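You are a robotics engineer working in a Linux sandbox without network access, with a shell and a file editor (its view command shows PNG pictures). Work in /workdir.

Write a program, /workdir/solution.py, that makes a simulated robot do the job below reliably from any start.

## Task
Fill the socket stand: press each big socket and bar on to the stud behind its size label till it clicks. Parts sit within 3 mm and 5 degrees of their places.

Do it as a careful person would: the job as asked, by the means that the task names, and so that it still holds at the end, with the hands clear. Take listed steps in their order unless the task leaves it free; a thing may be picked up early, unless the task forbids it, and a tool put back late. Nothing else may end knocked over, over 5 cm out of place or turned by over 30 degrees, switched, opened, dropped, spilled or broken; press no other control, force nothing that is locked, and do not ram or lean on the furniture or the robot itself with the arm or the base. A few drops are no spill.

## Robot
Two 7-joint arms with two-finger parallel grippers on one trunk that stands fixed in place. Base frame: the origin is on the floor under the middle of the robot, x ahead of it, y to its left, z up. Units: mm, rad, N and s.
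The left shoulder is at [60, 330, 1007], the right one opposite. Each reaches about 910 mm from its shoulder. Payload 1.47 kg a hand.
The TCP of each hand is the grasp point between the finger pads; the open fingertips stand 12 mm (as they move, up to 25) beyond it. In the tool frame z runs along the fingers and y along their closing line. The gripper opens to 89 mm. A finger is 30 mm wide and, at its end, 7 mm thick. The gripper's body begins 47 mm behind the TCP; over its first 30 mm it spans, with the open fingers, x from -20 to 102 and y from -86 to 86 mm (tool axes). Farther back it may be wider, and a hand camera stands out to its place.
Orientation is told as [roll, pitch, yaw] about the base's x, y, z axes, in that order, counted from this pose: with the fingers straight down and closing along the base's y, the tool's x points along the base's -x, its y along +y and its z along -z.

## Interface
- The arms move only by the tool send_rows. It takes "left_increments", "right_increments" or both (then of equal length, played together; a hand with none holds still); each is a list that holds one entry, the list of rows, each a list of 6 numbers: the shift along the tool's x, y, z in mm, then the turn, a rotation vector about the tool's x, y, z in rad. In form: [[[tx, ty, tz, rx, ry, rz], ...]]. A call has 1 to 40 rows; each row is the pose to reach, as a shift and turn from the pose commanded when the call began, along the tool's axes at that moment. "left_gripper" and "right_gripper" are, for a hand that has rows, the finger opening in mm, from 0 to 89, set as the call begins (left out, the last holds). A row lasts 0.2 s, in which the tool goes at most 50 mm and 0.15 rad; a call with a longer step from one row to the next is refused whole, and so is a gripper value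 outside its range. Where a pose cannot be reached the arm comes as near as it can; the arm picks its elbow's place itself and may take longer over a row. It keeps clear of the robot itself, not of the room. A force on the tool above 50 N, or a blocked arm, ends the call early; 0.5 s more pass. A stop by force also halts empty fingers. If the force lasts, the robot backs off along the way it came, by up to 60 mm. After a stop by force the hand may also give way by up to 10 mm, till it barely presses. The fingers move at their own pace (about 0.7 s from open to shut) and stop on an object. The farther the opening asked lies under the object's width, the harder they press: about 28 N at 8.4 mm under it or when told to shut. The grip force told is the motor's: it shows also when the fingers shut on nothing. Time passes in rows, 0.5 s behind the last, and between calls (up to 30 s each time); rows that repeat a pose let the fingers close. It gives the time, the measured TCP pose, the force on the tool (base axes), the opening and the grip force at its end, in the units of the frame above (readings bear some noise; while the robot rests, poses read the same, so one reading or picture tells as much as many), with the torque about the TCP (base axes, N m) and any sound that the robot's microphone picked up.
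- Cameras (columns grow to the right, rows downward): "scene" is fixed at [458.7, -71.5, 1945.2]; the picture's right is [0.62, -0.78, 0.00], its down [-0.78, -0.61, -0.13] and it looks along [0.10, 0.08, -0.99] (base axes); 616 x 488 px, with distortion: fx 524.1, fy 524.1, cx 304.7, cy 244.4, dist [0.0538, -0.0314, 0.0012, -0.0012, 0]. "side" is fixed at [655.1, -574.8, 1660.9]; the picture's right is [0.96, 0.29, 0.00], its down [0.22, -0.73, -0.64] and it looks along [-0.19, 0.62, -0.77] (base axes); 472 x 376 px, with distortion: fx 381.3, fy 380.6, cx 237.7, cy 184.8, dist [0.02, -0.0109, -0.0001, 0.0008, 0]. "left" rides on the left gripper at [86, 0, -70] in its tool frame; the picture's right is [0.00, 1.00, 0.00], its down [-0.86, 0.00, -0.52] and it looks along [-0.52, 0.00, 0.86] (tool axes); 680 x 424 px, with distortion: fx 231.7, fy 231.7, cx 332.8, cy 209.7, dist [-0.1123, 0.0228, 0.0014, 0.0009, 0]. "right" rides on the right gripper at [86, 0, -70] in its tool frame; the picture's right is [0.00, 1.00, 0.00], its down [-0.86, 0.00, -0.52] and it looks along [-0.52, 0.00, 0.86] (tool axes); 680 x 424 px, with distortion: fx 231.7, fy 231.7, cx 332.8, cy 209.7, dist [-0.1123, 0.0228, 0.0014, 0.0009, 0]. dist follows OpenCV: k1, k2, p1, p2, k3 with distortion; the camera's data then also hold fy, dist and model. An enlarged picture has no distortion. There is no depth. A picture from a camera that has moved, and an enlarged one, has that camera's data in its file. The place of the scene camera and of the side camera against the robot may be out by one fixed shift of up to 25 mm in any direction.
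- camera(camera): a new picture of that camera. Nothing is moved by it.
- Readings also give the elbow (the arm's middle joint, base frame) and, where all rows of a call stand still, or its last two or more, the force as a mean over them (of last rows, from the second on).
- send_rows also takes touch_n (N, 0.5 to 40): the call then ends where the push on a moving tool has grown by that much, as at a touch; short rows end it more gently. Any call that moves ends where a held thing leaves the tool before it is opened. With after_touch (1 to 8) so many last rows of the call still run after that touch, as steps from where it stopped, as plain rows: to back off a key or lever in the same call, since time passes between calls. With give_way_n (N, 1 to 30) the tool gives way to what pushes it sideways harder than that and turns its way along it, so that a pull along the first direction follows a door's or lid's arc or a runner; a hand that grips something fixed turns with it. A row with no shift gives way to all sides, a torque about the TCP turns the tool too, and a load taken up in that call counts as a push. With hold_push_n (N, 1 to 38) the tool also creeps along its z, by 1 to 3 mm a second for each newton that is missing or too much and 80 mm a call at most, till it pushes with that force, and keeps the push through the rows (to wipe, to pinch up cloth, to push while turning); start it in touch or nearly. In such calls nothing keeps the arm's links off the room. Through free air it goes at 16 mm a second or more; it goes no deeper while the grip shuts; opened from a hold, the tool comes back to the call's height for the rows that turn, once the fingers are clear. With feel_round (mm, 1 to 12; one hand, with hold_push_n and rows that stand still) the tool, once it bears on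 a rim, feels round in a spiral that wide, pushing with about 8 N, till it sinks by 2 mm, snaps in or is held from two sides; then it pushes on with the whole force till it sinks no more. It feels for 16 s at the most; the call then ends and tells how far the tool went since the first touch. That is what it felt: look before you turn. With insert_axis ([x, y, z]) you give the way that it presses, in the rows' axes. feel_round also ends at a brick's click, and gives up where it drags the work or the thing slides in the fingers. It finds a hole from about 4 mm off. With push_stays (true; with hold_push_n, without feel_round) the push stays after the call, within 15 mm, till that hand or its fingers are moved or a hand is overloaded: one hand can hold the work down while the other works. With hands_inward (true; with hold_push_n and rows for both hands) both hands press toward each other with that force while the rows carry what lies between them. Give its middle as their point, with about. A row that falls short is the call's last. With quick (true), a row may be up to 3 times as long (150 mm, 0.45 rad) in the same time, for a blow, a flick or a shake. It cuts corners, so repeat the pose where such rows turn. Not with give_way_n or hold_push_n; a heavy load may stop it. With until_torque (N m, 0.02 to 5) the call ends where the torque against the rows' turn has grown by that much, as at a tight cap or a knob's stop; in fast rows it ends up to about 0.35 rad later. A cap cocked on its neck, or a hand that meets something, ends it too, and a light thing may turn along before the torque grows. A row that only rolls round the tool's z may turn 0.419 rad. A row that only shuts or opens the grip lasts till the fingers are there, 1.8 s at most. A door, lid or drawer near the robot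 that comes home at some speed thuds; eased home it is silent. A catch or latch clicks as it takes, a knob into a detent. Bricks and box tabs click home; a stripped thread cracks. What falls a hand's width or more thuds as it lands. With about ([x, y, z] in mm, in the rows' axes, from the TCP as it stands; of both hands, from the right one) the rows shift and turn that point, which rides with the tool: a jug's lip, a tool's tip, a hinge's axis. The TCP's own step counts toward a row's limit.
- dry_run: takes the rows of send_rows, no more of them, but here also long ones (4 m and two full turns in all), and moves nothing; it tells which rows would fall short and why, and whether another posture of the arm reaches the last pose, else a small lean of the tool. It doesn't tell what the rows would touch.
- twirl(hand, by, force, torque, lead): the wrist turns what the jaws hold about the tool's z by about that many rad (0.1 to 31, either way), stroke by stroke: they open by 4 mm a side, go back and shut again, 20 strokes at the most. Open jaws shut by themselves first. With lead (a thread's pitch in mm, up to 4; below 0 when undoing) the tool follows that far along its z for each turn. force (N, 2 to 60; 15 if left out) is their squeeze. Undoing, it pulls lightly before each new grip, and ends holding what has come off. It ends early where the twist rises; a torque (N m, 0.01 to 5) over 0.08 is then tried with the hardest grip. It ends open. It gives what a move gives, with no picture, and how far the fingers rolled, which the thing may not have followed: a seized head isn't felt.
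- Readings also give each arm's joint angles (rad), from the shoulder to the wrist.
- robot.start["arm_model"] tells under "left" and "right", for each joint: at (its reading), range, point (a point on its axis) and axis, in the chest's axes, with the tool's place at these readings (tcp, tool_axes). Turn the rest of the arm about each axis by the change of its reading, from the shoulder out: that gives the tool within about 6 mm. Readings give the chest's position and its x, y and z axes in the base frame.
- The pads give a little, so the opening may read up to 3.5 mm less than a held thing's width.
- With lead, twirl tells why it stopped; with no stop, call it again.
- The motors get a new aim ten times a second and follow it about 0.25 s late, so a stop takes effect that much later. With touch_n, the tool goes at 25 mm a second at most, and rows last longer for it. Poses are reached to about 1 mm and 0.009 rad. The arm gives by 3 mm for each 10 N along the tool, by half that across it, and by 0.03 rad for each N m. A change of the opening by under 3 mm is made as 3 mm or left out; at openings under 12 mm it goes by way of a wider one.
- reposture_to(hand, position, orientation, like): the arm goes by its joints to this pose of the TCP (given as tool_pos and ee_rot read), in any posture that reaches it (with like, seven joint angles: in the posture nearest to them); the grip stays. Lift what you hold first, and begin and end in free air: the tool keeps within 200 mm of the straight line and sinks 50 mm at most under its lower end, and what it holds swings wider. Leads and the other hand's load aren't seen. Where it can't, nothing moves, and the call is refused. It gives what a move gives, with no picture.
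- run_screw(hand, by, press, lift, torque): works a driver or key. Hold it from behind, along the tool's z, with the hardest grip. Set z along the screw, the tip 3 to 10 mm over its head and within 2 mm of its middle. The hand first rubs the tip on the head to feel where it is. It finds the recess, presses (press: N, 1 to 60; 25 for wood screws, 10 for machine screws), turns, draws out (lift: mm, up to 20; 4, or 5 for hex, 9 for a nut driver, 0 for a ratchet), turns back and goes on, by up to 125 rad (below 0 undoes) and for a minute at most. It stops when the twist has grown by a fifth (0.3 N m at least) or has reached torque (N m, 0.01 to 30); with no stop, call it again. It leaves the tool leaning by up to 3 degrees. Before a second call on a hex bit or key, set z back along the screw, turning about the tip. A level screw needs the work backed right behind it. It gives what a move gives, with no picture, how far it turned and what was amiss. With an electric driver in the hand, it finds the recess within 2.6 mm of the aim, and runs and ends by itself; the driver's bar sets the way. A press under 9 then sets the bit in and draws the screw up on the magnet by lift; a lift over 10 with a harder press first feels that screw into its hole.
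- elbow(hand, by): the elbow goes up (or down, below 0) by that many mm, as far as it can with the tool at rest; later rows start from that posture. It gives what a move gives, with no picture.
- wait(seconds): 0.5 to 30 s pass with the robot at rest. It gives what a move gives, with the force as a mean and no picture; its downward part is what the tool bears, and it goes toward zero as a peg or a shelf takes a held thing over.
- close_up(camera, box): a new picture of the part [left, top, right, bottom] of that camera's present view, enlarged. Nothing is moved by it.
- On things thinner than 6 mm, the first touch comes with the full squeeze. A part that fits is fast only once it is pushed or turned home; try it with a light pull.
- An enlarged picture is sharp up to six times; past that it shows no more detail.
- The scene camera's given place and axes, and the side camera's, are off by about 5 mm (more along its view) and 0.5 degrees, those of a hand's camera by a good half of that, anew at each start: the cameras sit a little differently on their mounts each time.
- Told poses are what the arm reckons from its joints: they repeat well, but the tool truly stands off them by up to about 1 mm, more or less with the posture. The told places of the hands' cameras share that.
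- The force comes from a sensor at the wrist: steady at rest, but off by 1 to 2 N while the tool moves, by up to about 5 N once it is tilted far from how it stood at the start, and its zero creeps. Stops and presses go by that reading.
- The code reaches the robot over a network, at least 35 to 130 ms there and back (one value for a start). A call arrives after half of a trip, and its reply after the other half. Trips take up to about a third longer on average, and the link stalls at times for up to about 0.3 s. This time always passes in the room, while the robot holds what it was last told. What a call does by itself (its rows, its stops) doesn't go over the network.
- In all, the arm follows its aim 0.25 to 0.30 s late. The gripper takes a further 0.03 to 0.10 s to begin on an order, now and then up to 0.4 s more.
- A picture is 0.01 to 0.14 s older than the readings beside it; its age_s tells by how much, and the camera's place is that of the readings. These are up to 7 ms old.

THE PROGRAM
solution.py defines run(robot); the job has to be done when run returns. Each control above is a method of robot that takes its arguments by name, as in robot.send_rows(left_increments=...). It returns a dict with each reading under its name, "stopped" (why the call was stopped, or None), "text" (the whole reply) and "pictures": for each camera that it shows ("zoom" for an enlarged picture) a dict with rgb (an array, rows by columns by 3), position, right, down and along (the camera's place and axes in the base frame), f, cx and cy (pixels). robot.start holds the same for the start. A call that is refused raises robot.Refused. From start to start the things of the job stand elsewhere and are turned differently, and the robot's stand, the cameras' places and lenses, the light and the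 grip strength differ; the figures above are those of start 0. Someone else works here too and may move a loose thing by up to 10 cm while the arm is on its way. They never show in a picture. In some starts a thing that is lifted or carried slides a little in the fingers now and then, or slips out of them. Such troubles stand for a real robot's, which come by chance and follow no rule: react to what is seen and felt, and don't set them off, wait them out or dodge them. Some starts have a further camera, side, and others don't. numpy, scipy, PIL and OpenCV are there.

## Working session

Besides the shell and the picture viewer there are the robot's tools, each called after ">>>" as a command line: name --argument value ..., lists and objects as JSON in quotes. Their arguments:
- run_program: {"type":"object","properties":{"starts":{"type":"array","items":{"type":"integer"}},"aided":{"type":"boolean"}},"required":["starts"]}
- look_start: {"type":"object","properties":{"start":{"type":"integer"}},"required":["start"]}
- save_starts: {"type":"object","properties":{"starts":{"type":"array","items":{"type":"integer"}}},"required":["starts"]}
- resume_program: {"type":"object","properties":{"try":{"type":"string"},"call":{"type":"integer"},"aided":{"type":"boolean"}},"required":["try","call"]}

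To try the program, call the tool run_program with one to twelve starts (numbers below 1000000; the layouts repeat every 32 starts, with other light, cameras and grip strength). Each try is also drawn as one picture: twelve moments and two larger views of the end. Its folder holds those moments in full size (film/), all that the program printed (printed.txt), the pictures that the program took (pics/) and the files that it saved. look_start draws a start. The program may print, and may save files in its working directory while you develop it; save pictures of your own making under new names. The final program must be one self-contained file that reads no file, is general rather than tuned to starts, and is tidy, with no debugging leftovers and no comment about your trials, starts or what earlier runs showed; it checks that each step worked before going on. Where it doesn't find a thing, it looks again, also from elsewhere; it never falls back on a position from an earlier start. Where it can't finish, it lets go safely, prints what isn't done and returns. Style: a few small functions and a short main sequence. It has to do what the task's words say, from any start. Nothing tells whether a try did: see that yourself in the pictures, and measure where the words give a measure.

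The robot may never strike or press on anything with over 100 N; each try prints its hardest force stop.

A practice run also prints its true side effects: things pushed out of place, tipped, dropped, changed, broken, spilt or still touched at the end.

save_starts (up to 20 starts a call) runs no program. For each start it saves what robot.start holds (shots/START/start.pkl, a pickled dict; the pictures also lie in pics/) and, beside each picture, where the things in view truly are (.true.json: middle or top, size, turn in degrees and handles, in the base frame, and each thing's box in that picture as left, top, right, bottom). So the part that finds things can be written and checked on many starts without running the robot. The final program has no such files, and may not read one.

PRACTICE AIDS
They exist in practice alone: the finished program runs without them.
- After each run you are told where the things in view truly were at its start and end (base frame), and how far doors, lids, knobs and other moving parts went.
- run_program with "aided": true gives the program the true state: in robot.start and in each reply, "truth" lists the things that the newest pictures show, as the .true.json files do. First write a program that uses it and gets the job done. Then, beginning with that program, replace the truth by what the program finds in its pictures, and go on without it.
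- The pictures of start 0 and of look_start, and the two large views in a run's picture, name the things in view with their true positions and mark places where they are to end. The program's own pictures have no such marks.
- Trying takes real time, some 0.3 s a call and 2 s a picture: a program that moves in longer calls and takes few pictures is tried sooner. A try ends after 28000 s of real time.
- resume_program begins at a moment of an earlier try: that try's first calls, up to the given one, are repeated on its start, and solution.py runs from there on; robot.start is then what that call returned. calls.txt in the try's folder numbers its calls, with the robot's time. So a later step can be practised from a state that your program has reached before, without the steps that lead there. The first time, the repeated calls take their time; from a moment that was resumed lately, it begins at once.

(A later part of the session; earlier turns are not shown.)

View /workdir/tmp/m0.png

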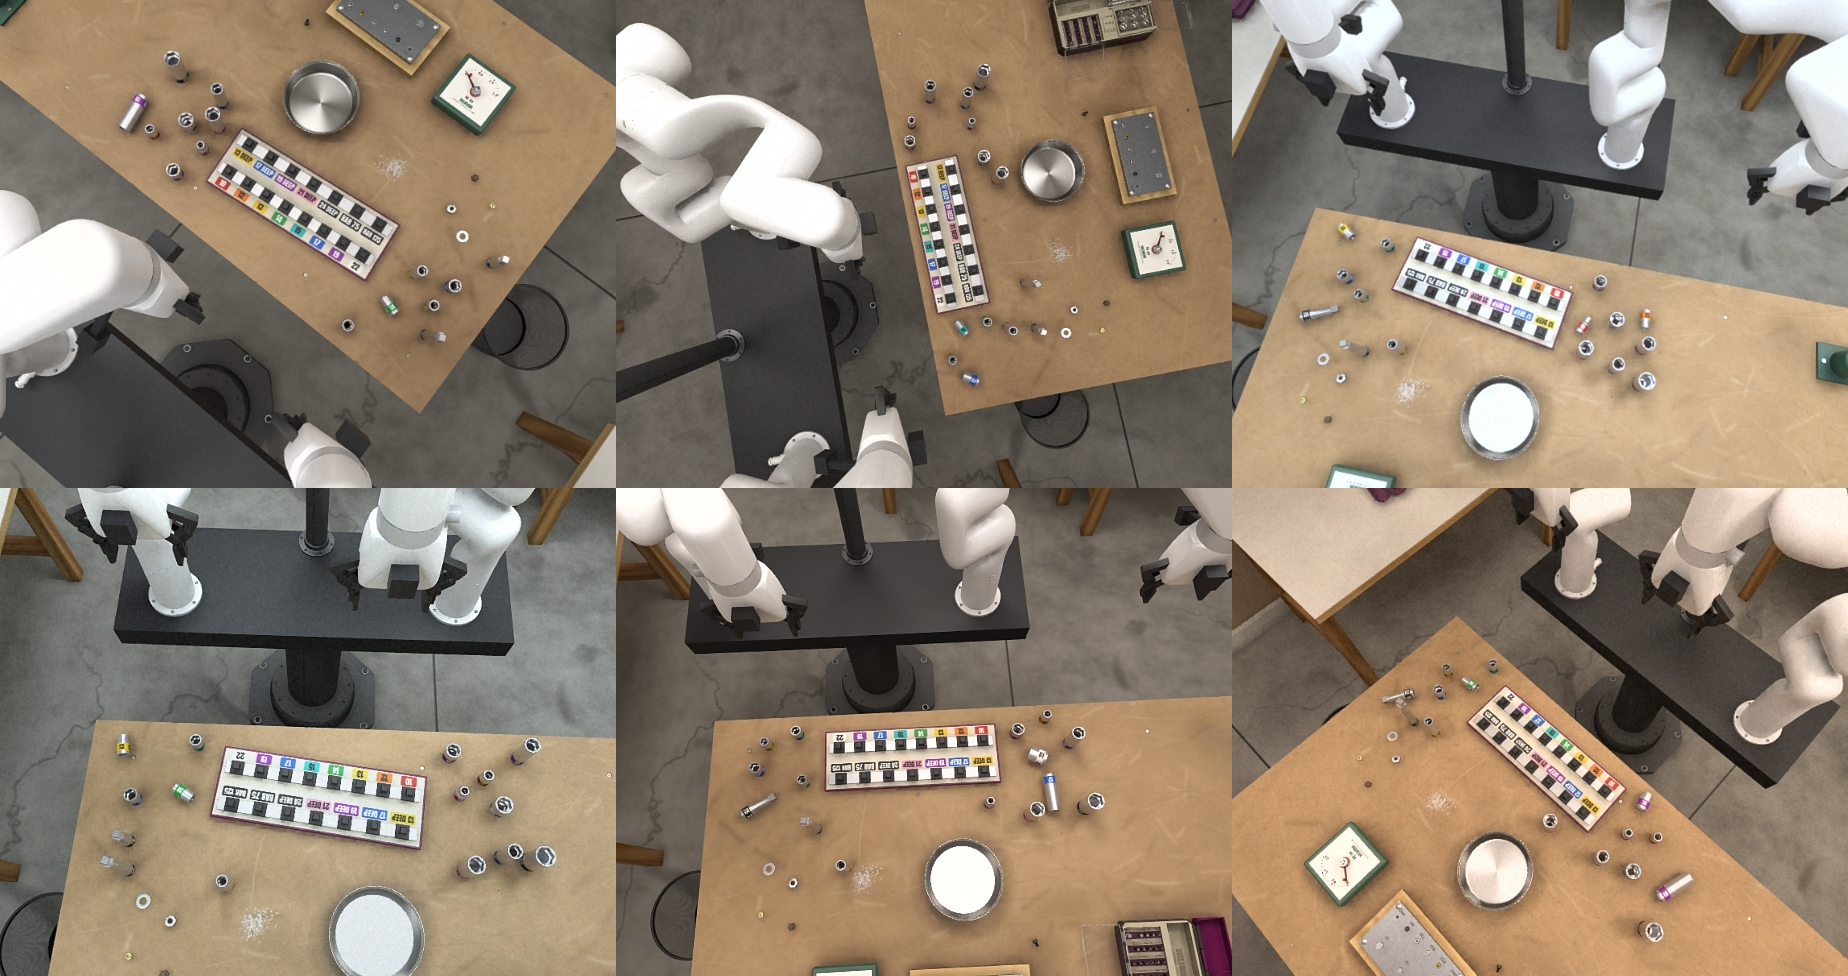

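>>> look_start --start 10

```text
clock: 0.0
left_tool_pos: [316.2, 50.0, 1243.7]
left_ee_rot: [0.0, -0.002, 0.0]
left_contact_force: [0.0, 0.0, 0.0]
left_wrist_torque: [0.0, 0.0, 0.0]
left_finger_gap: 88.8
left_gripper_force: 0.2
left_joint angles: [0.742, -0.162, 0.073, 1.398, 0.012, 1.904, -2.323]
left_elbow: [60.8, 323.9, 1304.9]
right_tool_pos: [322.1, -222.7, 1232.6]
right_ee_rot: [0.0, -0.002, 0.0]
right_contact_force: [0.0, 0.0, 0.0]
right_wrist_torque: [0.0, 0.0, 0.0]
right_finger_gap: 88.8
right_gripper_force: 0.0
right_joint angles: [1.203, -0.578, -0.44, 1.696, -0.255, 1.965, -2.414]
right_elbow: [38.1, -449.8, 1278.1]
chest position: [0.1, -0.0, 1007.2]
chest axes: [[1.0, -0.0002, 0.0], [0.0002, 1.0, 0.0], [0.0, 0.0, 1.0]]
pictures: runs/003_start10/pics/000_scene.png, runs/003_start10/pics/000_right.png, runs/003_start10/pics/000_left.png, runs/003_start10/pics/000_side.png
```

```bash
cd /workdir; cat > solution.py <<'E'
import numpy as np, pickle
from scipy.spatial.transform import Rotation as Rot
R0=np.diag([-1.,1,-1])
def pose(r,h):
    return np.array(r[h+'_tool_pos']), Rot.from_euler('xyz',r[h+'_ee_rot']).as_matrix()@R0
def run(robot):
    r=robot.start
    print(r.get('truth'))
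    print([k for k in dir(robot) if not k.startswith('_')])
    def go(h,p,R,grip=None):
        nonlocal r
        p0,Ra=pose(r,h)
        d=Ra.T@(np.array(p)-p0); w=Rot.from_matrix(Ra.T@R).as_rotvec()
        n=int(max(np.linalg.norm(d)/40,np.linalg.norm(w)/.12))+1
        rows=[list(np.r_[d,w]*(i+1)/n) for i in range(n)]
        kw={h+'_increments':[rows]}
        if grip is not None: kw[h+'_gripper']=grip
        r=robot.send_rows(**kw)
        print(h,p,'->',r[h+'_tool_pos'],r[h+'_ee_rot'],r['stopped'],r['clock'],list(r.get('pictures',{})))
    tilt=lambda a,yaw=0: Rot.from_euler('z',yaw).as_matrix()@Rot.from_euler('y',a).as_matrix()@R0
    go('left',[626,72,1060],tilt(0))
    print(r['text'])
    a=robot.camera(camera='left'); print(a['text']); print({k:v for k,v in a.items() if k not in('text','pictures')})
    z=robot.close_up(camera='left',box=[200,100,460,260]); print(z['text']); print({k:(v if k!='rgb' else v.shape) for k,v in z['pictures']['zoom'].items()})
    go('left',[626,72,1060],tilt(0.545))
    a=robot.camera(camera='left')
    z=robot.close_up(camera='left',box=[200,100,460,260])
    go('left',[620,360,1080],tilt(0.545))
    a=robot.camera(camera='left')
    z=robot.close_up(camera='left',box=[200,100,460,260])
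    go('left',[620,360,1080],tilt(0))
    a=robot.camera(camera='left')
    z=robot.close_up(camera='left',box=[200,100,460,260])
    go('right',[620,-230,1100],tilt(0))
    a=robot.camera(camera='right')
    z=robot.close_up(camera='right',box=[200,100,460,260])
    z=robot.close_up(camera='scene',box=[200,120,400,280]); print({k:(v if k!='rgb' else v.shape) for k,v in z['pictures']['zoom'].items()})
E
```

```text
(no output)
```

>>> run_program --starts '[0]' --aided true

```text
start 0: the program ran to its end; ended at 12 s after 16 calls; force stops 0; side effects: none; picture: runs/004_start0/film.png
truly, at the start (base frame, mm): socket stand middle [626.0, 72.0, 916.0], turned -84.0 degrees; short ten millimetre socket middle [589.0, 294.0, 919.0], turned -76.0 degrees; short twelve millimetre socket middle [553.0, 392.0, 919.0], turned -72.0 degrees; short thirteen millimetre socket middle [621.0, -245.0, 919.0], turned -71.0 degrees; short fourteen millimetre socket middle [574.0, -182.0, 911.0], turned 74.0 degrees; short fifteen millimetre socket middle [493.0, -142.0, 919.0], turned -128.0 degrees; short seventeen millimetre socket middle [675.0, -254.0, 919.0], turned -133.0 degrees; short nineteen millimetre socket middle [518.0, 304.0, 919.0], turned -95.0 degrees; short twenty-two millimetre socket middle [611.0, 349.0, 919.0], turned -86.0 degrees; deep thirteen millimetre socket middle [652.0, -185.0, 938.0], turned -87.0 degrees; deep seventeen millimetre socket middle [688.0, 326.0, 938.0], turned -91.0 degrees; deep nineteen millimetre socket middle [561.0, 450.0, 913.0], turned -49.0 degrees; deep twenty-one millimetre socket middle [644.0, 300.0, 938.0], turned -84.0 degrees; deep twenty-four millimetre socket middle [681.0, 430.0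, 938.0], turned -94.0 degrees; short half-inch bar middle [762.0, -290.0, 937.0], turned -75.0 degrees; long half-inch bar middle [572.0, -272.0, 962.0], turned -64.0 degrees
truly, at the end (base frame, mm): socket stand middle [626.0, 72.0, 916.0], turned -84.0 degrees; short ten millimetre socket middle [589.0, 294.0, 919.0], turned -76.0 degrees; short twelve millimetre socket middle [553.0, 392.0, 919.0], turned -72.0 degrees; short thirteen millimetre socket middle [621.0, -245.0, 919.0], turned -71.0 degrees; short fourteen millimetre socket middle [574.0, -182.0, 911.0], turned 74.0 degrees; short fifteen millimetre socket middle [493.0, -142.0, 919.0], turned -128.0 degrees; short seventeen millimetre socket middle [675.0, -254.0, 919.0], turned -133.0 degrees; short nineteen millimetre socket middle [518.0, 304.0, 919.0], turned -95.0 degrees; short twenty-two millimetre socket middle [611.0, 349.0, 919.0], turned -86.0 degrees; deep thirteen millimetre socket middle [652.0, -185.0, 938.0], turned -87.0 degrees; deep seventeen millimetre socket middle [688.0, 326.0, 938.0], turned -91.0 degrees; deep nineteen millimetre socket middle [561.0, 450.0, 913.0], turned -49.0 degrees; deep twenty-one millimetre socket middle [644.0, 300.0, 938.0], turned -84.0 degrees; deep twenty-four millimetre socket middle [681.0, 430.0, 938.0], turned -94.0 degrees; short half-inch bar middle [762.0, -290.0, 937.0], turned -75.0 degrees; long half-inch bar middle [572.0, -272.0, 962.0], turned -64.0 degrees
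short seventeen millimetre socket', 'centre': [675.0, -254.0, 919.0], 'size': [24.0, 24.0, 38.0], 'yaw': -133.0, 'tilt': 0, 'foot_top_z': [900.0, 938.0]}, {'name': 'short nineteen millimetre socket', 'centre': [518.0, 304.0, 919.0], 'size': [26.0, 26.0, 38.0], 'yaw': -95.0, 'tilt': 0, 'foot_top_z': [900.0, 938.0]}, {'name': 'short twenty-two millimetre socket', 'centre': [611.0, 349.0, 919.0], 'size': [30.0, 30.0, 38.0], 'yaw': -86.0, 'tilt': 0, 'foot_top_z': [900.0, 938.0]}, {'name': 'deep thirteen millimetre socket', 'centre': [652.0, -185.0, 938.0], 'size': [22.0, 22.0, 77.0], 'yaw': -87.0, 'tilt': 0, 'foot_top_z': [900.0, 977.0]}, {'name': 'deep seventeen millimetre socket', 'centre': [688.0, 326.0, 938.0], 'size': [24.0, 24.0, 77.0], 'yaw': -91.0, 'tilt': 0, 'foot_top_z': [900.0, 977.0]}, {'name': 'deep nineteen millimetre socket', 'centre': [561.0, 450.0, 913.0], 'size': [26.0, 26.0, 77.0], 'yaw': -49.0, 'tilt': 90, 'foot_top_z': [900.0, 927.0]}, {'name': 'deep twenty-one millimetre socket', 'centre': [644.0, 300.0, 938.0], 'size': [28.0, 28.0, 77.0], 'yaw': -84.0, 'tilt': 0, 'foot_top_z': [900.0, 977.0]}, {'name': 'deep twenty-four millimetre socket', 'centre': [681.0, 430.0, 938.0], 'size': [32.0, 32.0, 77.0], 'yaw': -94.0, 'tilt': 0, 'foot_top_z': [900.0, 977.0]}, {'name': 'short half-inch bar', 'centre': [762.0, -290.0, 937.0], 'size': [22.0, 22.0, 75.0], 'yaw': -75.0, 'tilt': 0, 'foot_top_z': [900.0, 975.0]}, {'name': 'long half-inch bar', 'centre': [572.0, -272.0, 962.0], 'size': [22.0, 22.0, 125.0], 'yaw': -64.0, 'tilt': 0, 'foot_top_z': [900.0, 1025.0]}]}
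2.45 times; it has an f, cx and cy of its own
{'position': array([ 539.3,   73.4, 1130.6]), 'right': array([-4.e-04,  1.e+00,  3.e-04]), 'down': array([8.552e-01, 2.000e-04, 5.183e-01]), 'along': array([ 5.183e-01,  4.000e-04, -8.552e-01]), 'f': 568.3, 'cx': 348.6, 'cy': 291.5, 'age_s': 0.099, 'rgb': (423, 680, 3)}
left [626, 72, 1060] -> [625.4, 72.1, 1060.9] [-0.002, 0.114, 0.0] None 4.4 []
left [620, 360, 1080] -> [623.3, 120.7, 1063.8] [0.002, 0.18, -0.002] None 5.9 []
left [620, 360, 1080] -> [619.4, 358.5, 1080.3] [-0.002, 0.002, -0.002] None 8.1 []
right [620, -230, 1100] -> [619.5, -229.2, 1100.6] [0.002, 0.0, -0.001] None 11.3 []
{'position': array([ 458.7,  -71.5, 1945.2]), 'right': array([ 0.62  , -0.7846,  0.    ]), 'down': array([-0.7783, -0.6149, -0.1272]), 'along': array([ 0.0998,  0.0788, -0.9919]), 'f': 1600.2, 'cx': 321.9, 'cy': 378.9, 'age_s': 0.092, 'rgb': (488, 616, 3)}
```

```bash
cd /workdir; ls runs/004_start0 runs/004_start0/*/; cat runs/004_start0/calls.txt; cut -c1-600 runs/004_start0/printed.txt
```

```text
runs/004_start0:
calls.txt
film
film.png
pics
printed.txt
solution.py

runs/004_start0/film/:
00_0s.png
01_0s.png
02_6s.png
03_6s.png
04_6s.png
05_6s.png
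06_11s.png
07_11s.png
08_11s.png
09_11s.png
10_12s.png
11_12s.png

runs/004_start0/pics/:
000_left.json
000_left.png
000_right.json
000_right.png
000_scene.json
000_scene.png
000_side.json
000_side.png
002_left.json
002_left.png
003_zoom.json
003_zoom.png
005_left.json
005_left.png
006_zoom.json
006_zoom.png
009_left.json
009_left.png
010_zoom.json
010_zoom.png
012_left.json
012_left.png
013_zoom.json
013_zoom.png
016_right.json
016_right.png
017_zoom.json
017_zoom.png
018_zoom.json
018_zoom.png
1 3.0 s send_rows
2 3.1 s camera
3 3.2 s close_up
4 4.4 s send_rows
5 4.5 s camera
6 4.5 s close_up
7 5.9 s send_rows
8 6.0 s camera
9 6.1 s close_up
10 8.1 s send_rows
11 8.2 s camera
12 8.3 s close_up
13 11.3 s send_rows
14 11.3 s camera
15 11.4 s close_up
16 11.5 s close_up
[{'name': 'socket stand', 'centre': [626.0, 72.0, 916.0], 'size': [372.0, 132.0, 33.0], 'yaw': -84.0, 'tilt': 0, 'foot_top_z': [900.0, 933.0]}, {'name': 'short ten millimetre socket', 'centre': [589.0, 294.0, 919.0], 'size': [22.0, 22.0, 38.0], 'yaw': -76.0, 'tilt': 0, 'foot_top_z': [900.0, 938.0]}, {'name': 'short twelve millimetre socket', 'centre': [553.0, 392.0, 919.0], 'size': [22.0, 22.0, 38.0], 'yaw': -72.0, 'tilt': 0, 'foot_top_z': [900.0, 938.0]}, {'name': 'short thirteen millimetre socket', 'centre': [621.0, -245.0, 919.0], 'size': [22.0, 22.0, 38.0], 'yaw': -71.0, 'tilt': 0, 'foot_t
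['Refused', 'start']
left [626, 72, 1060] -> [626.3, 71.8, 1061.2] [0.0, 0.0, 0.0] None 3.0 []
clock: 3.0
left_tool_pos: [626.3, 71.8, 1061.2]
left_ee_rot: [0.0, 0.0, 0.0]
left_contact_force: [-0.1, 0.1, 0.1]
left_wrist_torque: [-0.01, -0.02, 0.01]
left_finger_gap: 88.7
left_gripper_force: 0.1
left_joint angles: [0.567, 0.595, -0.25, 0.958, 0.14, 1.6, -2.779]
left_elbow: [241.1, 230.0, 1221.1]
right_tool_pos: [337.3, -198.5, 1185.1]
right_ee_rot: [0.0, 0.0, -0.001]
right_contact_force: [-0.3, -0.1, -0.6]
right_wrist_torque: [0.01, -0.05, 0.0]
right_finger_gap: 88.7
right_gripper_force: 0.1
right_joint angles: [1.171, -0.569, -0.442, 1.855, -0.239, 1.805, -2.405]
right_elbow: [35.1, -446.9, 1279.0]
left joints allow a turn about the tool's z of: [0.349, -6.109]
chest position: [0.1, 0.1, 1006.8]
chest axes: [[1.0, 0.0, 0.0], [0.0, 1.0, 0.0], [0.0, 0.0, 1.0]]
taken
{'stopped': None, 'taken': '', 'truth': [{'name': 'socket stand', 'centre': [626.0, 72.0, 916.0], 'size': [372.0, 132.0, 33.0], 'yaw': -84.0, 'tilt': 0, 'foot_top_z': [900.0, 933.0]}, {'name': 'short ten millimetre socket', 'centre': [589.0, 294.0, 919.0], 'size': [22.0, 22.0, 38.0], 'yaw': -76.0, 'tilt': 0, 'foot_top_z': [900.0, 938.0]}, {'name': 'short twelve millimetre socket', 'centre': [553.0, 392.0, 919.0], 'size': [22.0, 22.0, 38.0], 'yaw': -72.0, 'tilt': 0, 'foot_top_z': [900.0, 938.0]}, {'name': 'short thirteen millimetre socket', 'centre': [621.0, -245.0, 919.0], 'size': [22.0, 22.0,
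2.45 times; it has an f, cx and cy of its own
{'position': array([ 539.3,   73.4, 1130.6]), 'right': array([-4.e-04,  1.e+00,  3.e-04]), 'down': array([8.552e-01, 2.000e-04, 5.183e-01]), 'along': array([ 5.183e-01,  4.000e-04, -8.552e-01]), 'f': 568.3, 'cx': 348.6, 'cy': 291.5, 'age_s': 0.099, 'rgb': (423, 680, 3)}
left [626, 72, 1060] -> [625.4, 72.1, 1060.9] [-0.002, 0.114, 0.0] None 4.4 []
left [620, 360, 1080] -> [623.3, 120.7, 1063.8] [0.002, 0.18, -0.002] None 5.9 []
left [620, 360, 1080] -> [619.4, 358.5, 1080.3] [-0.002, 0.002, -0.002] None 8.1 []
right [620, -230, 1100] -> [619.5, -229.2, 1100.6] [0.002, 0.0, -0.001] None 11.3 []
{'position': array([ 458.7,  -71.5, 1945.2]), 'right': array([ 0.62  , -0.7846,  0.    ]), 'down': array([-0.7783, -0.6149, -0.1272]), 'along': array([ 0.0998,  0.0788, -0.9919]), 'f': 1600.2, 'cx': 321.9, 'cy': 378.9, 'age_s': 0.092, 'rgb': (488, 616, 3)}
```

View /workdir/runs/004_start0/film.png

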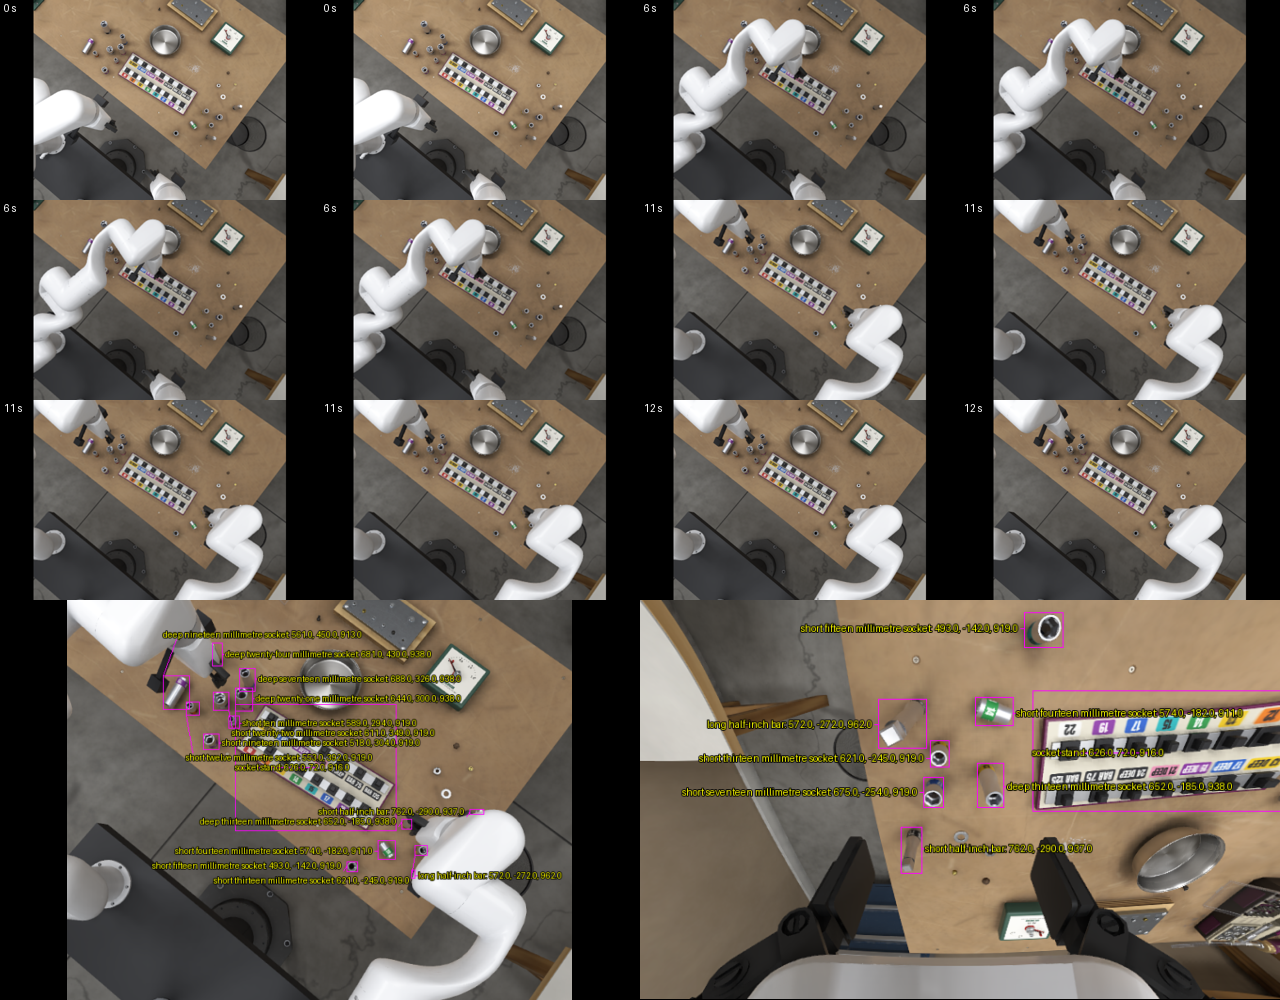

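```bash
cd /workdir/runs/004_start0/pics; python3 -c "
import cv2,numpy as np
g=lambda n:cv2.resize(cv2.imread(n+'.png'),(680,424))
cv2.imwrite('/workdir/tmp/a.png',np.vstack([np.hstack([g('002_left'),g('003_zoom')]),np.hstack([g('012_left'),g('013_zoom')]),np.hstack([g('016_right'),g('017_zoom')])]))"
```

```text
(no output)
```

View /workdir/tmp/a.png

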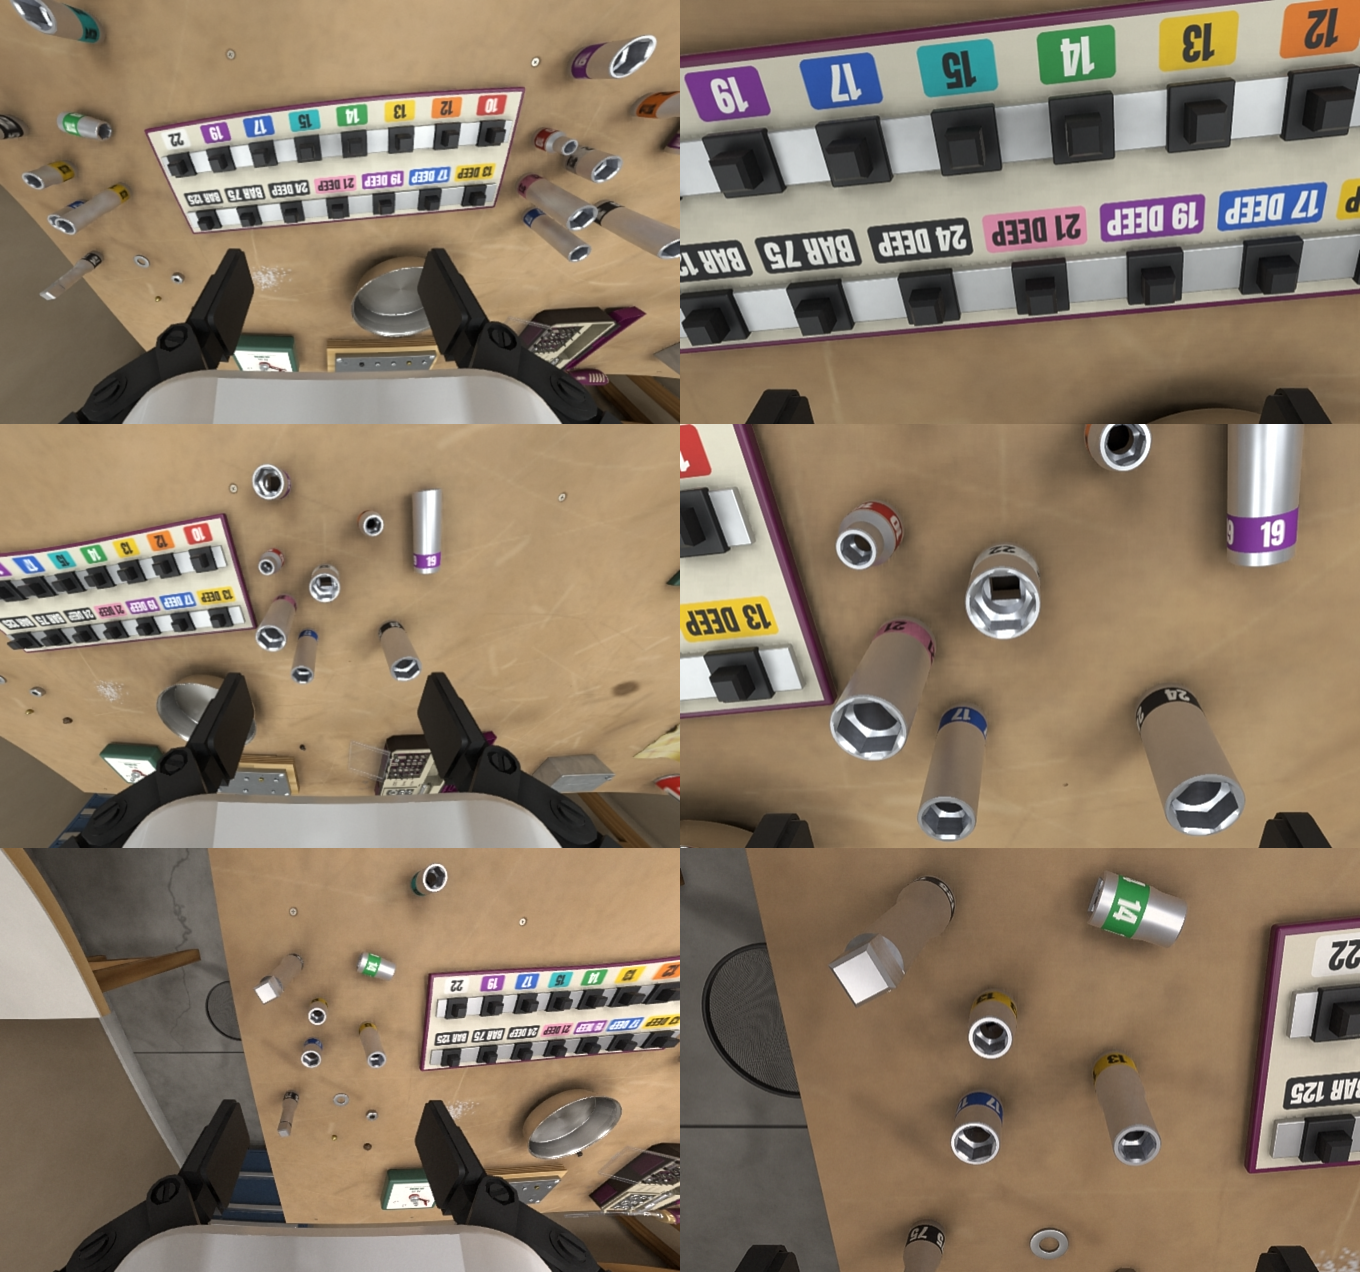

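View /workdir/runs/004_start0/pics/018_zoom.png

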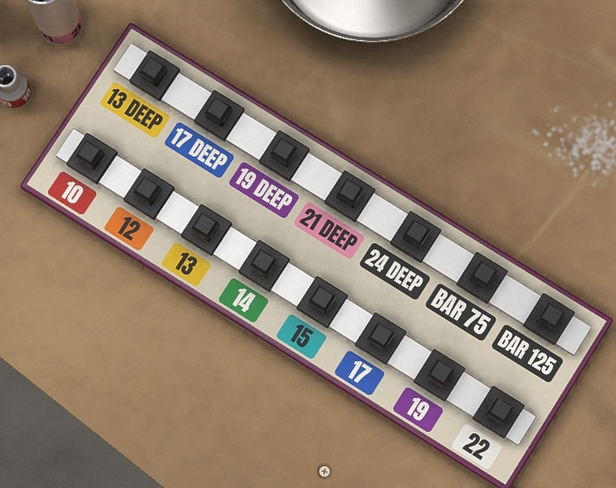

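View /workdir/runs/003_start10/pics/000_scene.png

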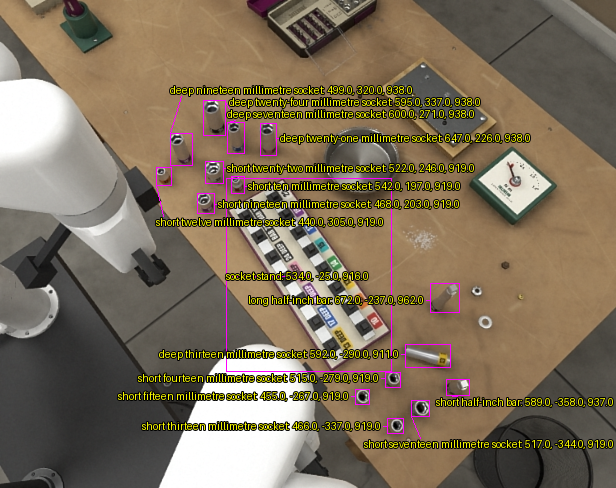

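```bash
cd /workdir; cat > dev/lib.py <<'E'
import numpy as np, pickle, cv2, time
from scipy.spatial.transform import Rotation as Rot
np.set_printoptions(precision=2,suppress=True,linewidth=200)
R0=np.diag([-1.,1,-1])
def ori(yaw,pitch=0):
    # yaw in deg: azimuth of the tool's x (camera side); pitch>0 raises the camera side
    return Rot.from_euler('z',yaw,degrees=True).as_matrix()@Rot.from_euler('y',-pitch,degrees=True).as_matrix()@np.diag([1.,-1,-1])
class A:
    def __init__(s,robot,h):
        s.robot,s.h,s.r=robot,h,robot.start
    def pose(s):
        return np.array(s.r[s.h+'_tool_pos']), Rot.from_euler('xyz',s.r[s.h+'_ee_rot']).as_matrix()@R0
    def rep(s,tag=''):
        r,h=s.r,s.h
        extra=[l for l in r['text'].split('\n') if not l.startswith(('clock','left_','right_','chest','left joints','right joints'))]
        print(tag,h,'t',r['clock'],r[h+'_tool_pos'],r[h+'_ee_rot'],'F',r[h+'_contact_force'],'T',r[h+'_wrist_torque'],'gap',r[h+'_finger_gap'],r[h+'_gripper_force'],'q',r[h+'_joint angles'],r['stopped'],extra)
    def rows(s,p,R,step=40,n=None):
        p0,Ra=s.pose()
        d=Ra.T@(np.array(p)-p0); w=Rot.from_matrix(Ra.T@R).as_rotvec()
        n=n or int(max(np.linalg.norm(d)/step,np.linalg.norm(w)/.13))+1
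        return [[float(v) for v in np.r_[d,w]*(i+1)/n] for i in range(n)]
    def send(s,rows,grip=None,tag='',**kw):
        kw[s.h+'_increments']=[rows]
        if grip is not None: kw[s.h+'_gripper']=grip
        s.r=s.robot.send_rows(**kw); s.rep(tag); return s.r
    def go(s,p,R=None,grip=None,step=40,tag='',**kw):
        if R is None: R=s.pose()[1]
        return s.send(s.rows(p,R,step),grip,tag=tag+' go %s'%np.round(p,1),**kw)
    def rel(s,d,step=40,**kw):
        p,R=s.pose(); return s.go(p+d,R,step=step,**kw)
    def grip(s,g,n=5): return s.send([[0]*6]*n,g,tag='grip %s'%g)
    def rp(s,p,R,like=None):
        e=Rot.from_matrix(R@R0).as_euler('xyz')
        kw={} if like is None else {'like':list(like)}
        try:
            s.r=s.robot.reposture_to(hand=s.h,position=[float(v) for v in p],orientation=[float(v) for v in e],**kw); s.rep('rp')
        except s.robot.Refused as ex: print('refused',ex)
    def zoom(s,P,k=6,cam=None):
        p,R=s.pose()
        c=R.T@(np.array(P)-p)-[86,0,-70]
        v=np.array([[0,1,0],[-.8554,0,-.518],[-.518,0,.8554]])@c
        pic=s.robot.start['pictures'][s.h]
        K=np.array([[pic['f'],0,pic['cx']],[0,pic['fy'],pic['cy']],[0,0,1]])
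        u=cv2.projectPoints(v[None],np.zeros(3),np.zeros(3),K,pic['dist'])[0].ravel()
        box=[max(0,u[0]-340/k),max(0,u[1]-212/k),min(680,u[0]+340/k),min(424,u[1]+212/k)]
        z=s.robot.close_up(camera=s.h,box=[int(round(b)) for b in box]); return z
def truth(r):
    return {t['name'].replace(' millimetre socket',''):t for t in r['truth']}
E
cat > dev/e1.py <<'E'
def run(robot):
    T=truth(robot.start)
    L,Rr=A(robot,'left'),A(robot,'right')
    d=robot.dry_run(left_increments=[L.rows([626,72,1060],ori(180,30),n=4)]); print(d)
    d=robot.dry_run(left_increments=[L.rows([526,272,1160],ori(90,0),n=4)]); print(d)
    d=robot.dry_run(left_increments=[L.rows([526,272,1160],ori(270,0),n=4)]); print(d)
    L.go([450,200,1150],ori(270)); L.go([450,200,1150],ori(0))
    def nadir(a,P,z,yaw,pitch):
        R=ori(yaw,pitch); a.go(np.array([P[0],P[1],z])-R@[86,0,-70],R)
    for n in ['short ten','short twelve','short nineteen','short twenty-two','deep twenty-one','deep seventeen','deep twenty-four','deep nineteen']:
        c=T[n]['centre']; nadir(L,c,1130,0,15); L.zoom([c[0],c[1],T[n]['foot_top_z'][1]],5 if n!='deep nineteen' else 3)
    c=T['socket stand']['centre']
    nadir(L,[c[0],c[1]+90],1130,0,20); L.zoom([c[0],c[1]+90,910],2.2)
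    robot.camera(camera='left')
    nadir(L,[c[0],c[1]],1130,0,25); L.zoom([c[0],c[1],910],2.2)
    nadir(L,[c[0],c[1]-90],1130,0,30); L.zoom([c[0],c[1]-90,910],2.2)
    L.go([400,330,1150],ori(0))
    Rr.go([450,-250,1150],ori(90)); Rr.go([450,-250,1150],ori(0))
    for n in ['short fifteen','short thirteen','short seventeen','deep thirteen','short fourteen','short half-inch bar','long half-inch bar']:
        c=T[n]['centre']; nadir(Rr,c,1160,0,20); Rr.zoom([c[0],c[1],T[n]['foot_top_z'][1]],5)
E
cat > dev/mk.sh <<'E'
#!/bin/bash
cat /workdir/dev/lib.py /workdir/dev/$1.py > /workdir/solution.py; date
E
chmod +x dev/mk.sh; dev/mk.sh e1
```

```text
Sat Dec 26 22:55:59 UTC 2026
```

>>> run_program --starts '[0]' --aided true

```text
start 0: the program ran to its end; ended at 43 s after 45 calls; force stops 0; side effects: none; picture: runs/005_start0/film.png
truly, at the start (base frame, mm): socket stand middle [626.0, 72.0, 916.0], turned -84.0 degrees; short ten millimetre socket middle [589.0, 294.0, 919.0], turned -76.0 degrees; short twelve millimetre socket middle [553.0, 392.0, 919.0], turned -72.0 degrees; short thirteen millimetre socket middle [621.0, -245.0, 919.0], turned -71.0 degrees; short fourteen millimetre socket middle [574.0, -182.0, 911.0], turned 74.0 degrees; short fifteen millimetre socket middle [493.0, -142.0, 919.0], turned -128.0 degrees; short seventeen millimetre socket middle [675.0, -254.0, 919.0], turned -133.0 degrees; short nineteen millimetre socket middle [518.0, 304.0, 919.0], turned -95.0 degrees; short twenty-two millimetre socket middle [611.0, 349.0, 919.0], turned -86.0 degrees; deep thirteen millimetre socket middle [652.0, -185.0, 938.0], turned -87.0 degrees; deep seventeen millimetre socket middle [688.0, 326.0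, 938.0], turned -91.0 degrees; deep nineteen millimetre socket middle [561.0, 450.0, 913.0], turned -49.0 degrees; deep twenty-one millimetre socket middle [644.0, 300.0, 938.0], turned -84.0 degrees; deep twenty-four millimetre socket middle [681.0, 430.0, 938.0], turned -94.0 degrees; short half-inch bar middle [762.0, -290.0, 937.0], turned -75.0 degrees; long half-inch bar middle [572.0, -272.0, 962.0], turned -64.0 degrees
truly, at the end (base frame, mm): socket stand middle [626.0, 72.0, 916.0], turned -84.0 degrees; short ten millimetre socket middle [589.0, 294.0, 919.0], turned -76.0 degrees; short twelve millimetre socket middle [553.0, 392.0, 919.0], turned -72.0 degrees; short thirteen millimetre socket middle [621.0, -245.0, 919.0], turned -71.0 degrees; short fourteen millimetre socket middle [574.0, -182.0, 911.0], turned 74.0 degrees; short fifteen millimetre socket middle [493.0, -142.0, 919.0], turned -128.0 degrees; short seventeen millimetre socket middle [675.0, -254.0, 919.0], turned -133.0 degrees; short nineteen millimetre socket middle [518.0, 304.0, 919.0], turned -95.0 degrees; short twenty-two millimetre socket middle [611.0, 349.0, 919.0], turned -86.0 degrees; deep thirteen millimetre socket middle [652.0, -185.0, 938.0], turned -87.0 degrees; deep seventeen millimetre socket middle [688.0, 326.0, 938.0], turned -91.0 degrees; deep nineteen millimetre socket middle [561.0, 450.0, 913.0], turned -49.0 degrees; deep twenty-one millimetre socket middle [644.0, 300.0, 938.0], turned -84.0 degrees; deep twenty-four millimetre socket middle [681.0, 430.0, 938.0], turned -94.0 degrees; short half-inch bar middle [762.0, -290.0, 937.0], turned -75.0 degrees; long half-inch bar middle [572.0, -272.0, 962.0], turned -64.0 degrees
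.8] T [-0.01, 0.03, -0.01] gap 88.7 0.2 q [0.335, -0.038, 0.024, 2.002, -0.164, 0.86, 0.449] None []
 go [ 577.6   72.  1030.2] left t 21.2 [576.5, 72.2, 1030.0] [0.004, 0.435, -3.14] F [0.0, 0.2, 0.8] T [-0.02, 0.05, -0.01] gap 88.7 0.0 q [0.415, 0.065, 0.112, 1.92, -0.305, 0.799, 0.702] None []
 go [ 586.5  -18.  1026.4] left t 22.6 [586.4, -18.7, 1026.4] [0.0, 0.523, -3.142] F [-0.5, 0.4, 0.6] T [-0.04, -0.01, -0.03] gap 88.7 0.1 q [0.532, 0.234, 0.154, 1.738, -0.497, 0.81, 0.956] None []
 go [ 400  330 1150] left t 25.6 [399.5, 330.4, 1150.6] [0.002, 0.005, 3.138] F [-0.7, 0.0, -0.2] T [0.0, -0.09, 0.0] gap 88.7 0.1 q [0.309, -0.442, -0.222, 1.925, -0.093, 1.644, 0.098] None []
 go [ 450 -250 1150] right t 28.8 [450.1, -250.2, 1150.1] [-0.007, 0.002, -1.574] F [-0.5, -0.3, 0.5] T [0.06, -0.08, 0.0] gap 88.7 0.0 q [0.785, -0.264, -0.48, 1.751, -0.117, 1.63, -1.253] None []
 go [ 450 -250 1150] right t 32.0 [449.7, -249.2, 1149.6] [0.003, 0.005, -3.142] F [-0.5, -0.1, -0.1] T [0.02, -0.08, 0.0] gap 88.7 0.1 q [0.604, -0.255, -0.326, 1.766, -0.086, 1.613, 0.283] None []
 go [ 436.1 -142.  1064.8] right t 33.4 [435.7, -143.1, 1065.2] [0.003, 0.347, 3.142] F [-0.5, 0.0, -0.7] T [0.01, -0.12, 0.01] gap 88.7 0.1 q [0.628, -0.436, -0.066, 2.279, -0.253, 1.016, 0.667] None []
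 go [ 564.1 -245.  1064.8] right t 35.1 [565.3, -243.9, 1064.7] [-0.004, 0.351, -3.14] F [-0.8, 0.2, -0.2] T [-0.01, -0.14, 0.0] gap 88.7 0.0 q [0.534, -0.161, -0.321, 2.039, -0.148, 0.915, 0.278] None []
 go [ 618.1 -254.  1064.8] right t 36.6 [618.2, -254.2, 1064.5] [-0.004, 0.351, 3.142] F [-0.5, -0.1, -0.2] T [0.03, -0.09, 0.01] gap 88.7 0.0 q [0.508, 0.017, -0.36, 1.857, -0.052, 0.92, 0.175] None []
 go [ 595.1 -185.  1064.8] right t 37.7 [595.3, -185.2, 1065.0] [0.003, 0.345, 3.14] F [-0.2, 0.2, -0.1] T [-0.02, -0.07, 0.0] gap 88.7 0.1 q [0.578, 0.0, -0.276, 1.871, -0.129, 0.944, 0.361] None []
 go [ 517.1 -182.  1064.8] right t 38.9 [516.3, -181.5, 1064.8] [0.0, 0.351, 3.141] F [-0.7, 0.1, -0.1] T [0.0, -0.12, -0.01] gap 88.7 0.1 q [0.67, -0.26, -0.276, 2.129, -0.25, 0.949, 0.506] None []
 go [ 705.1 -290.  1064.8] right t 40.8 [705.8, -289.3, 1065.2] [-0.002, 0.347, 3.141] F [-0.4, 0.7, 0.5] T [-0.08, -0.07, -0.03] gap 88.7 0.0 q [0.426, 0.34, -0.44, 1.471, 0.157, 1.014, -0.026] None []
 go [ 515.1 -272.  1064.8] right t 42.7 [514.2, -272.7, 1064.0] [0.005, 0.356, -3.142] F [-0.7, 0.1, 0.5] T [0.0, -0.1, 0.0] gap 88.7 0.1 q [0.56, -0.365, -0.358, 2.217, -0.25, 0.93, 0.318] None []
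```

```bash
cd /workdir; d=$(ls -d runs/* | tail -1); cut -c1-420 $d/printed.txt; ls $d/pics | grep png | tr '\n' ' '
```

```text
{'stopped': None, 'text': 'left hand would fall short: row 3, 4 (row 3: the arm is stretched; short by 28.0 mm and 0.052 rad; no clear posture reaches the last pose from here)', 'left hand would fall short': 'row 3, 4 (row 3: the arm is stretched; short by 28.0 mm and 0.052 rad; no clear posture reaches the last pose from here)', 'truth': [{'name': 'socket stand', 'centre': [626.0, 72.0, 916.0], 'size': [372.0, 132.0
{'stopped': None, 'text': 'left hand would fall short: row 3, 4 (row 3: joint 7 at its end (1 is at the shoulder); short by 9.0 mm and 0.07 rad; another posture of the arm reaches the last pose)', 'left hand would fall short': 'row 3, 4 (row 3: joint 7 at its end (1 is at the shoulder); short by 9.0 mm and 0.07 rad; another posture of the arm reaches the last pose)', 'truth': [{'name': 'socket stand', 'centre': [626.
{'stopped': None, 'text': 'every row is in reach', 'every row is in reach': '', 'truth': [{'name': 'socket stand', 'centre': [626.0, 72.0, 916.0], 'size': [372.0, 132.0, 33.0], 'yaw': -84.0, 'tilt': 0, 'foot_top_z': [900.0, 933.0]}, {'name': 'short ten millimetre socket', 'centre': [589.0, 294.0, 919.0], 'size': [22.0, 22.0, 38.0], 'yaw': -76.0, 'tilt': 0, 'foot_top_z': [900.0, 938.0]}, {'name': 'short twelve millime
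 go [ 450  200 1150] left t 3.5 [450.4, 199.7, 1149.6] [0.005, 0.002, 1.571] F [0.1, 0.0, 0.2] T [-0.01, 0.02, 0.0] gap 88.7 0.0 q [0.546, -0.188, -0.195, 1.714, -0.033, 1.618, -1.218] None []
 go [ 450  200 1150] left t 6.7 [450.0, 200.0, 1150.5] [-0.002, 0.0, -3.14] F [0.1, 0.2, 0.3] T [-0.02, 0.02, 0.0] gap 88.7 0.0 q [0.393, -0.188, -0.059, 1.714, -0.012, 1.616, 0.333] None []
 go [ 524.   294.  1040.1] left t 8.3 [524.4, 294.5, 1040.2] [0.0, 0.263, 3.14] F [-0.1, 0.1, 0.6] T [-0.02, 0.0, 0.0] gap 88.7 0.1 q [0.295, -0.25, -0.19, 2.166, -0.089, 0.96, 0.145] None []
 go [ 488.   392.  1040.1] left t 9.6 [487.7, 391.8, 1039.4] [0.002, 0.267, 3.14] F [-0.4, 0.2, 0.7] T [0.0, -0.03, 0.02] gap 88.7 0.1 q [0.251, -0.389, -0.361, 2.272, -0.127, 0.972, -0.047] None []
 go [ 453.   304.  1040.1] left t 10.9 [453.5, 303.8, 1039.9] [-0.002, 0.267, 3.142] F [-0.1, 0.3, 0.2] T [-0.04, 0.01, -0.01] gap 88.7 0.0 q [0.283, -0.504, -0.171, 2.379, -0.138, 1.0, 0.18] None []
 go [ 546.   349.  1040.1] left t 12.3 [545.7, 349.0, 1039.1] [-0.002, 0.251, 3.14] F [-0.2, 0.0, -0.1] T [0.0, -0.03, 0.02] gap 88.7 0.0 q [0.272, -0.176, -0.295, 2.091, -0.056, 0.969, 0.0] None []
 go [ 579.   300.  1040.1] left t 13.4 [579.5, 299.9, 1041.4] [0.0, 0.265, -3.142] F [-0.1, -0.1, 0.8] T [0.02, 0.03, 0.01] gap 88.7 0.1 q [0.311, -0.065, -0.241, 1.979, -0.04, 0.962, 0.087] None []
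 go [ 623.   326.  1040.1] left t 14.5 [622.9, 326.2, 1041.1] [0.002, 0.263, -3.142] F [-0.5, 0.0, 0.8] T [0.0, -0.05, 0.01] gap 88.7 0.1 q [0.271, 0.084, -0.276, 1.813, 0.03, 0.983, -0.014] None []
 go [ 616.   430.  1040.1] left t 15.8 [615.7, 429.1, 1038.8] [0.003, 0.264, 3.14] F [-0.1, 0.4, 0.3] T [-0.04, 0.0, -0.01] gap 88.7 0.1 q [0.143, 0.096, -0.354, 1.808, 0.106, 0.99, -0.253] None []
 go [ 496.   450.  1040.1] left t 17.5 [496.1, 449.8, 1041.2] [0.0, 0.26, -3.14] F [-0.4, 0.2, 0.7] T [-0.02, -0.02, 0.01] gap 88.7 0.1 q [0.15, -0.309, -0.401, 2.194, -0.068, 0.981, -0.218] None []
 go [ 569.1  162.  1034.8] left t 19.8 [571.0, 162.4, 1033.5] [-0.005, 0.348, -3.138] F [0.1, 0.1, 0.8] T [-0.01, 0.03, -0.01] gap 88.7 0.2 q [0.335, -0.038, 0.024, 2.002, -0.164, 0.86, 0.449] None []
 go [ 577.6   72.  1030.2] left t 21.2 [576.5, 72.2, 1030.0] [0.004, 0.435, -3.14] F [0.0, 0.2, 0.8] T [-0.02, 0.05, -0.01] gap 88.7 0.0 q [0.415, 0.065, 0.112, 1.92, -0.305, 0.799, 0.702] None []
 go [ 586.5  -18.  1026.4] left t 22.6 [586.4, -18.7, 1026.4] [0.0, 0.523, -3.142] F [-0.5, 0.4, 0.6] T [-0.04, -0.01, -0.03] gap 88.7 0.1 q [0.532, 0.234, 0.154, 1.738, -0.497, 0.81, 0.956] None []
 go [ 400  330 1150] left t 25.6 [399.5, 330.4, 1150.6] [0.002, 0.005, 3.138] F [-0.7, 0.0, -0.2] T [0.0, -0.09, 0.0] gap 88.7 0.1 q [0.309, -0.442, -0.222, 1.925, -0.093, 1.644, 0.098] None []
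 go [ 450 -250 1150] right t 28.8 [450.1, -250.2, 1150.1] [-0.007, 0.002, -1.574] F [-0.5, -0.3, 0.5] T [0.06, -0.08, 0.0] gap 88.7 0.0 q [0.785, -0.264, -0.48, 1.751, -0.117, 1.63, -1.253] None []
 go [ 450 -250 1150] right t 32.0 [449.7, -249.2, 1149.6] [0.003, 0.005, -3.142] F [-0.5, -0.1, -0.1] T [0.02, -0.08, 0.0] gap 88.7 0.1 q [0.604, -0.255, -0.326, 1.766, -0.086, 1.613, 0.283] None []
 go [ 436.1 -142.  1064.8] right t 33.4 [435.7, -143.1, 1065.2] [0.003, 0.347, 3.142] F [-0.5, 0.0, -0.7] T [0.01, -0.12, 0.01] gap 88.7 0.1 q [0.628, -0.436, -0.066, 2.279, -0.253, 1.016, 0.667] None []
 go [ 564.1 -245.  1064.8] right t 35.1 [565.3, -243.9, 1064.7] [-0.004, 0.351, -3.14] F [-0.8, 0.2, -0.2] T [-0.01, -0.14, 0.0] gap 88.7 0.0 q [0.534, -0.161, -0.321, 2.039, -0.148, 0.915, 0.278] None []
 go [ 618.1 -254.  1064.8] right t 36.6 [618.2, -254.2, 1064.5] [-0.004, 0.351, 3.142] F [-0.5, -0.1, -0.2] T [0.03, -0.09, 0.01] gap 88.7 0.0 q [0.508, 0.017, -0.36, 1.857, -0.052, 0.92, 0.175] None []
 go [ 595.1 -185.  1064.8] right t 37.7 [595.3, -185.2, 1065.0] [0.003, 0.345, 3.14] F [-0.2, 0.2, -0.1] T [-0.02, -0.07, 0.0] gap 88.7 0.1 q [0.578, 0.0, -0.276, 1.871, -0.129, 0.944, 0.361] None []
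 go [ 517.1 -182.  1064.8] right t 38.9 [516.3, -181.5, 1064.8] [0.0, 0.351, 3.141] F [-0.7, 0.1, -0.1] T [0.0, -0.12, -0.01] gap 88.7 0.1 q [0.67, -0.26, -0.276, 2.129, -0.25, 0.949, 0.506] None []
 go [ 705.1 -290.  1064.8] right t 40.8 [705.8, -289.3, 1065.2] [-0.002, 0.347, 3.141] F [-0.4, 0.7, 0.5] T [-0.08, -0.07, -0.03] gap 88.7 0.0 q [0.426, 0.34, -0.44, 1.471, 0.157, 1.014, -0.026] None []
 go [ 515.1 -272.  1064.8] right t 42.7 [514.2, -272.7, 1064.0] [0.005, 0.356, -3.142] F [-0.7, 0.1, 0.5] T [0.0, -0.1, 0.0] gap 88.7 0.1 q [0.56, -0.365, -0.358, 2.217, -0.25, 0.93, 0.318] None []
000_left.png 000_right.png 000_scene.png 000_side.png 008_zoom.png 010_zoom.png 012_zoom.png 015_zoom.png 017_zoom.png 019_zoom.png 021_zoom.png 024_zoom.png 026_zoom.png 027_left.png 029_zoom.png 032_zoom.png 038_zoom.png 041_zoom.png 043_zoom.png 045_zoom.png 047_zoom.png 050_zoom.png 052_zoom.png 
```

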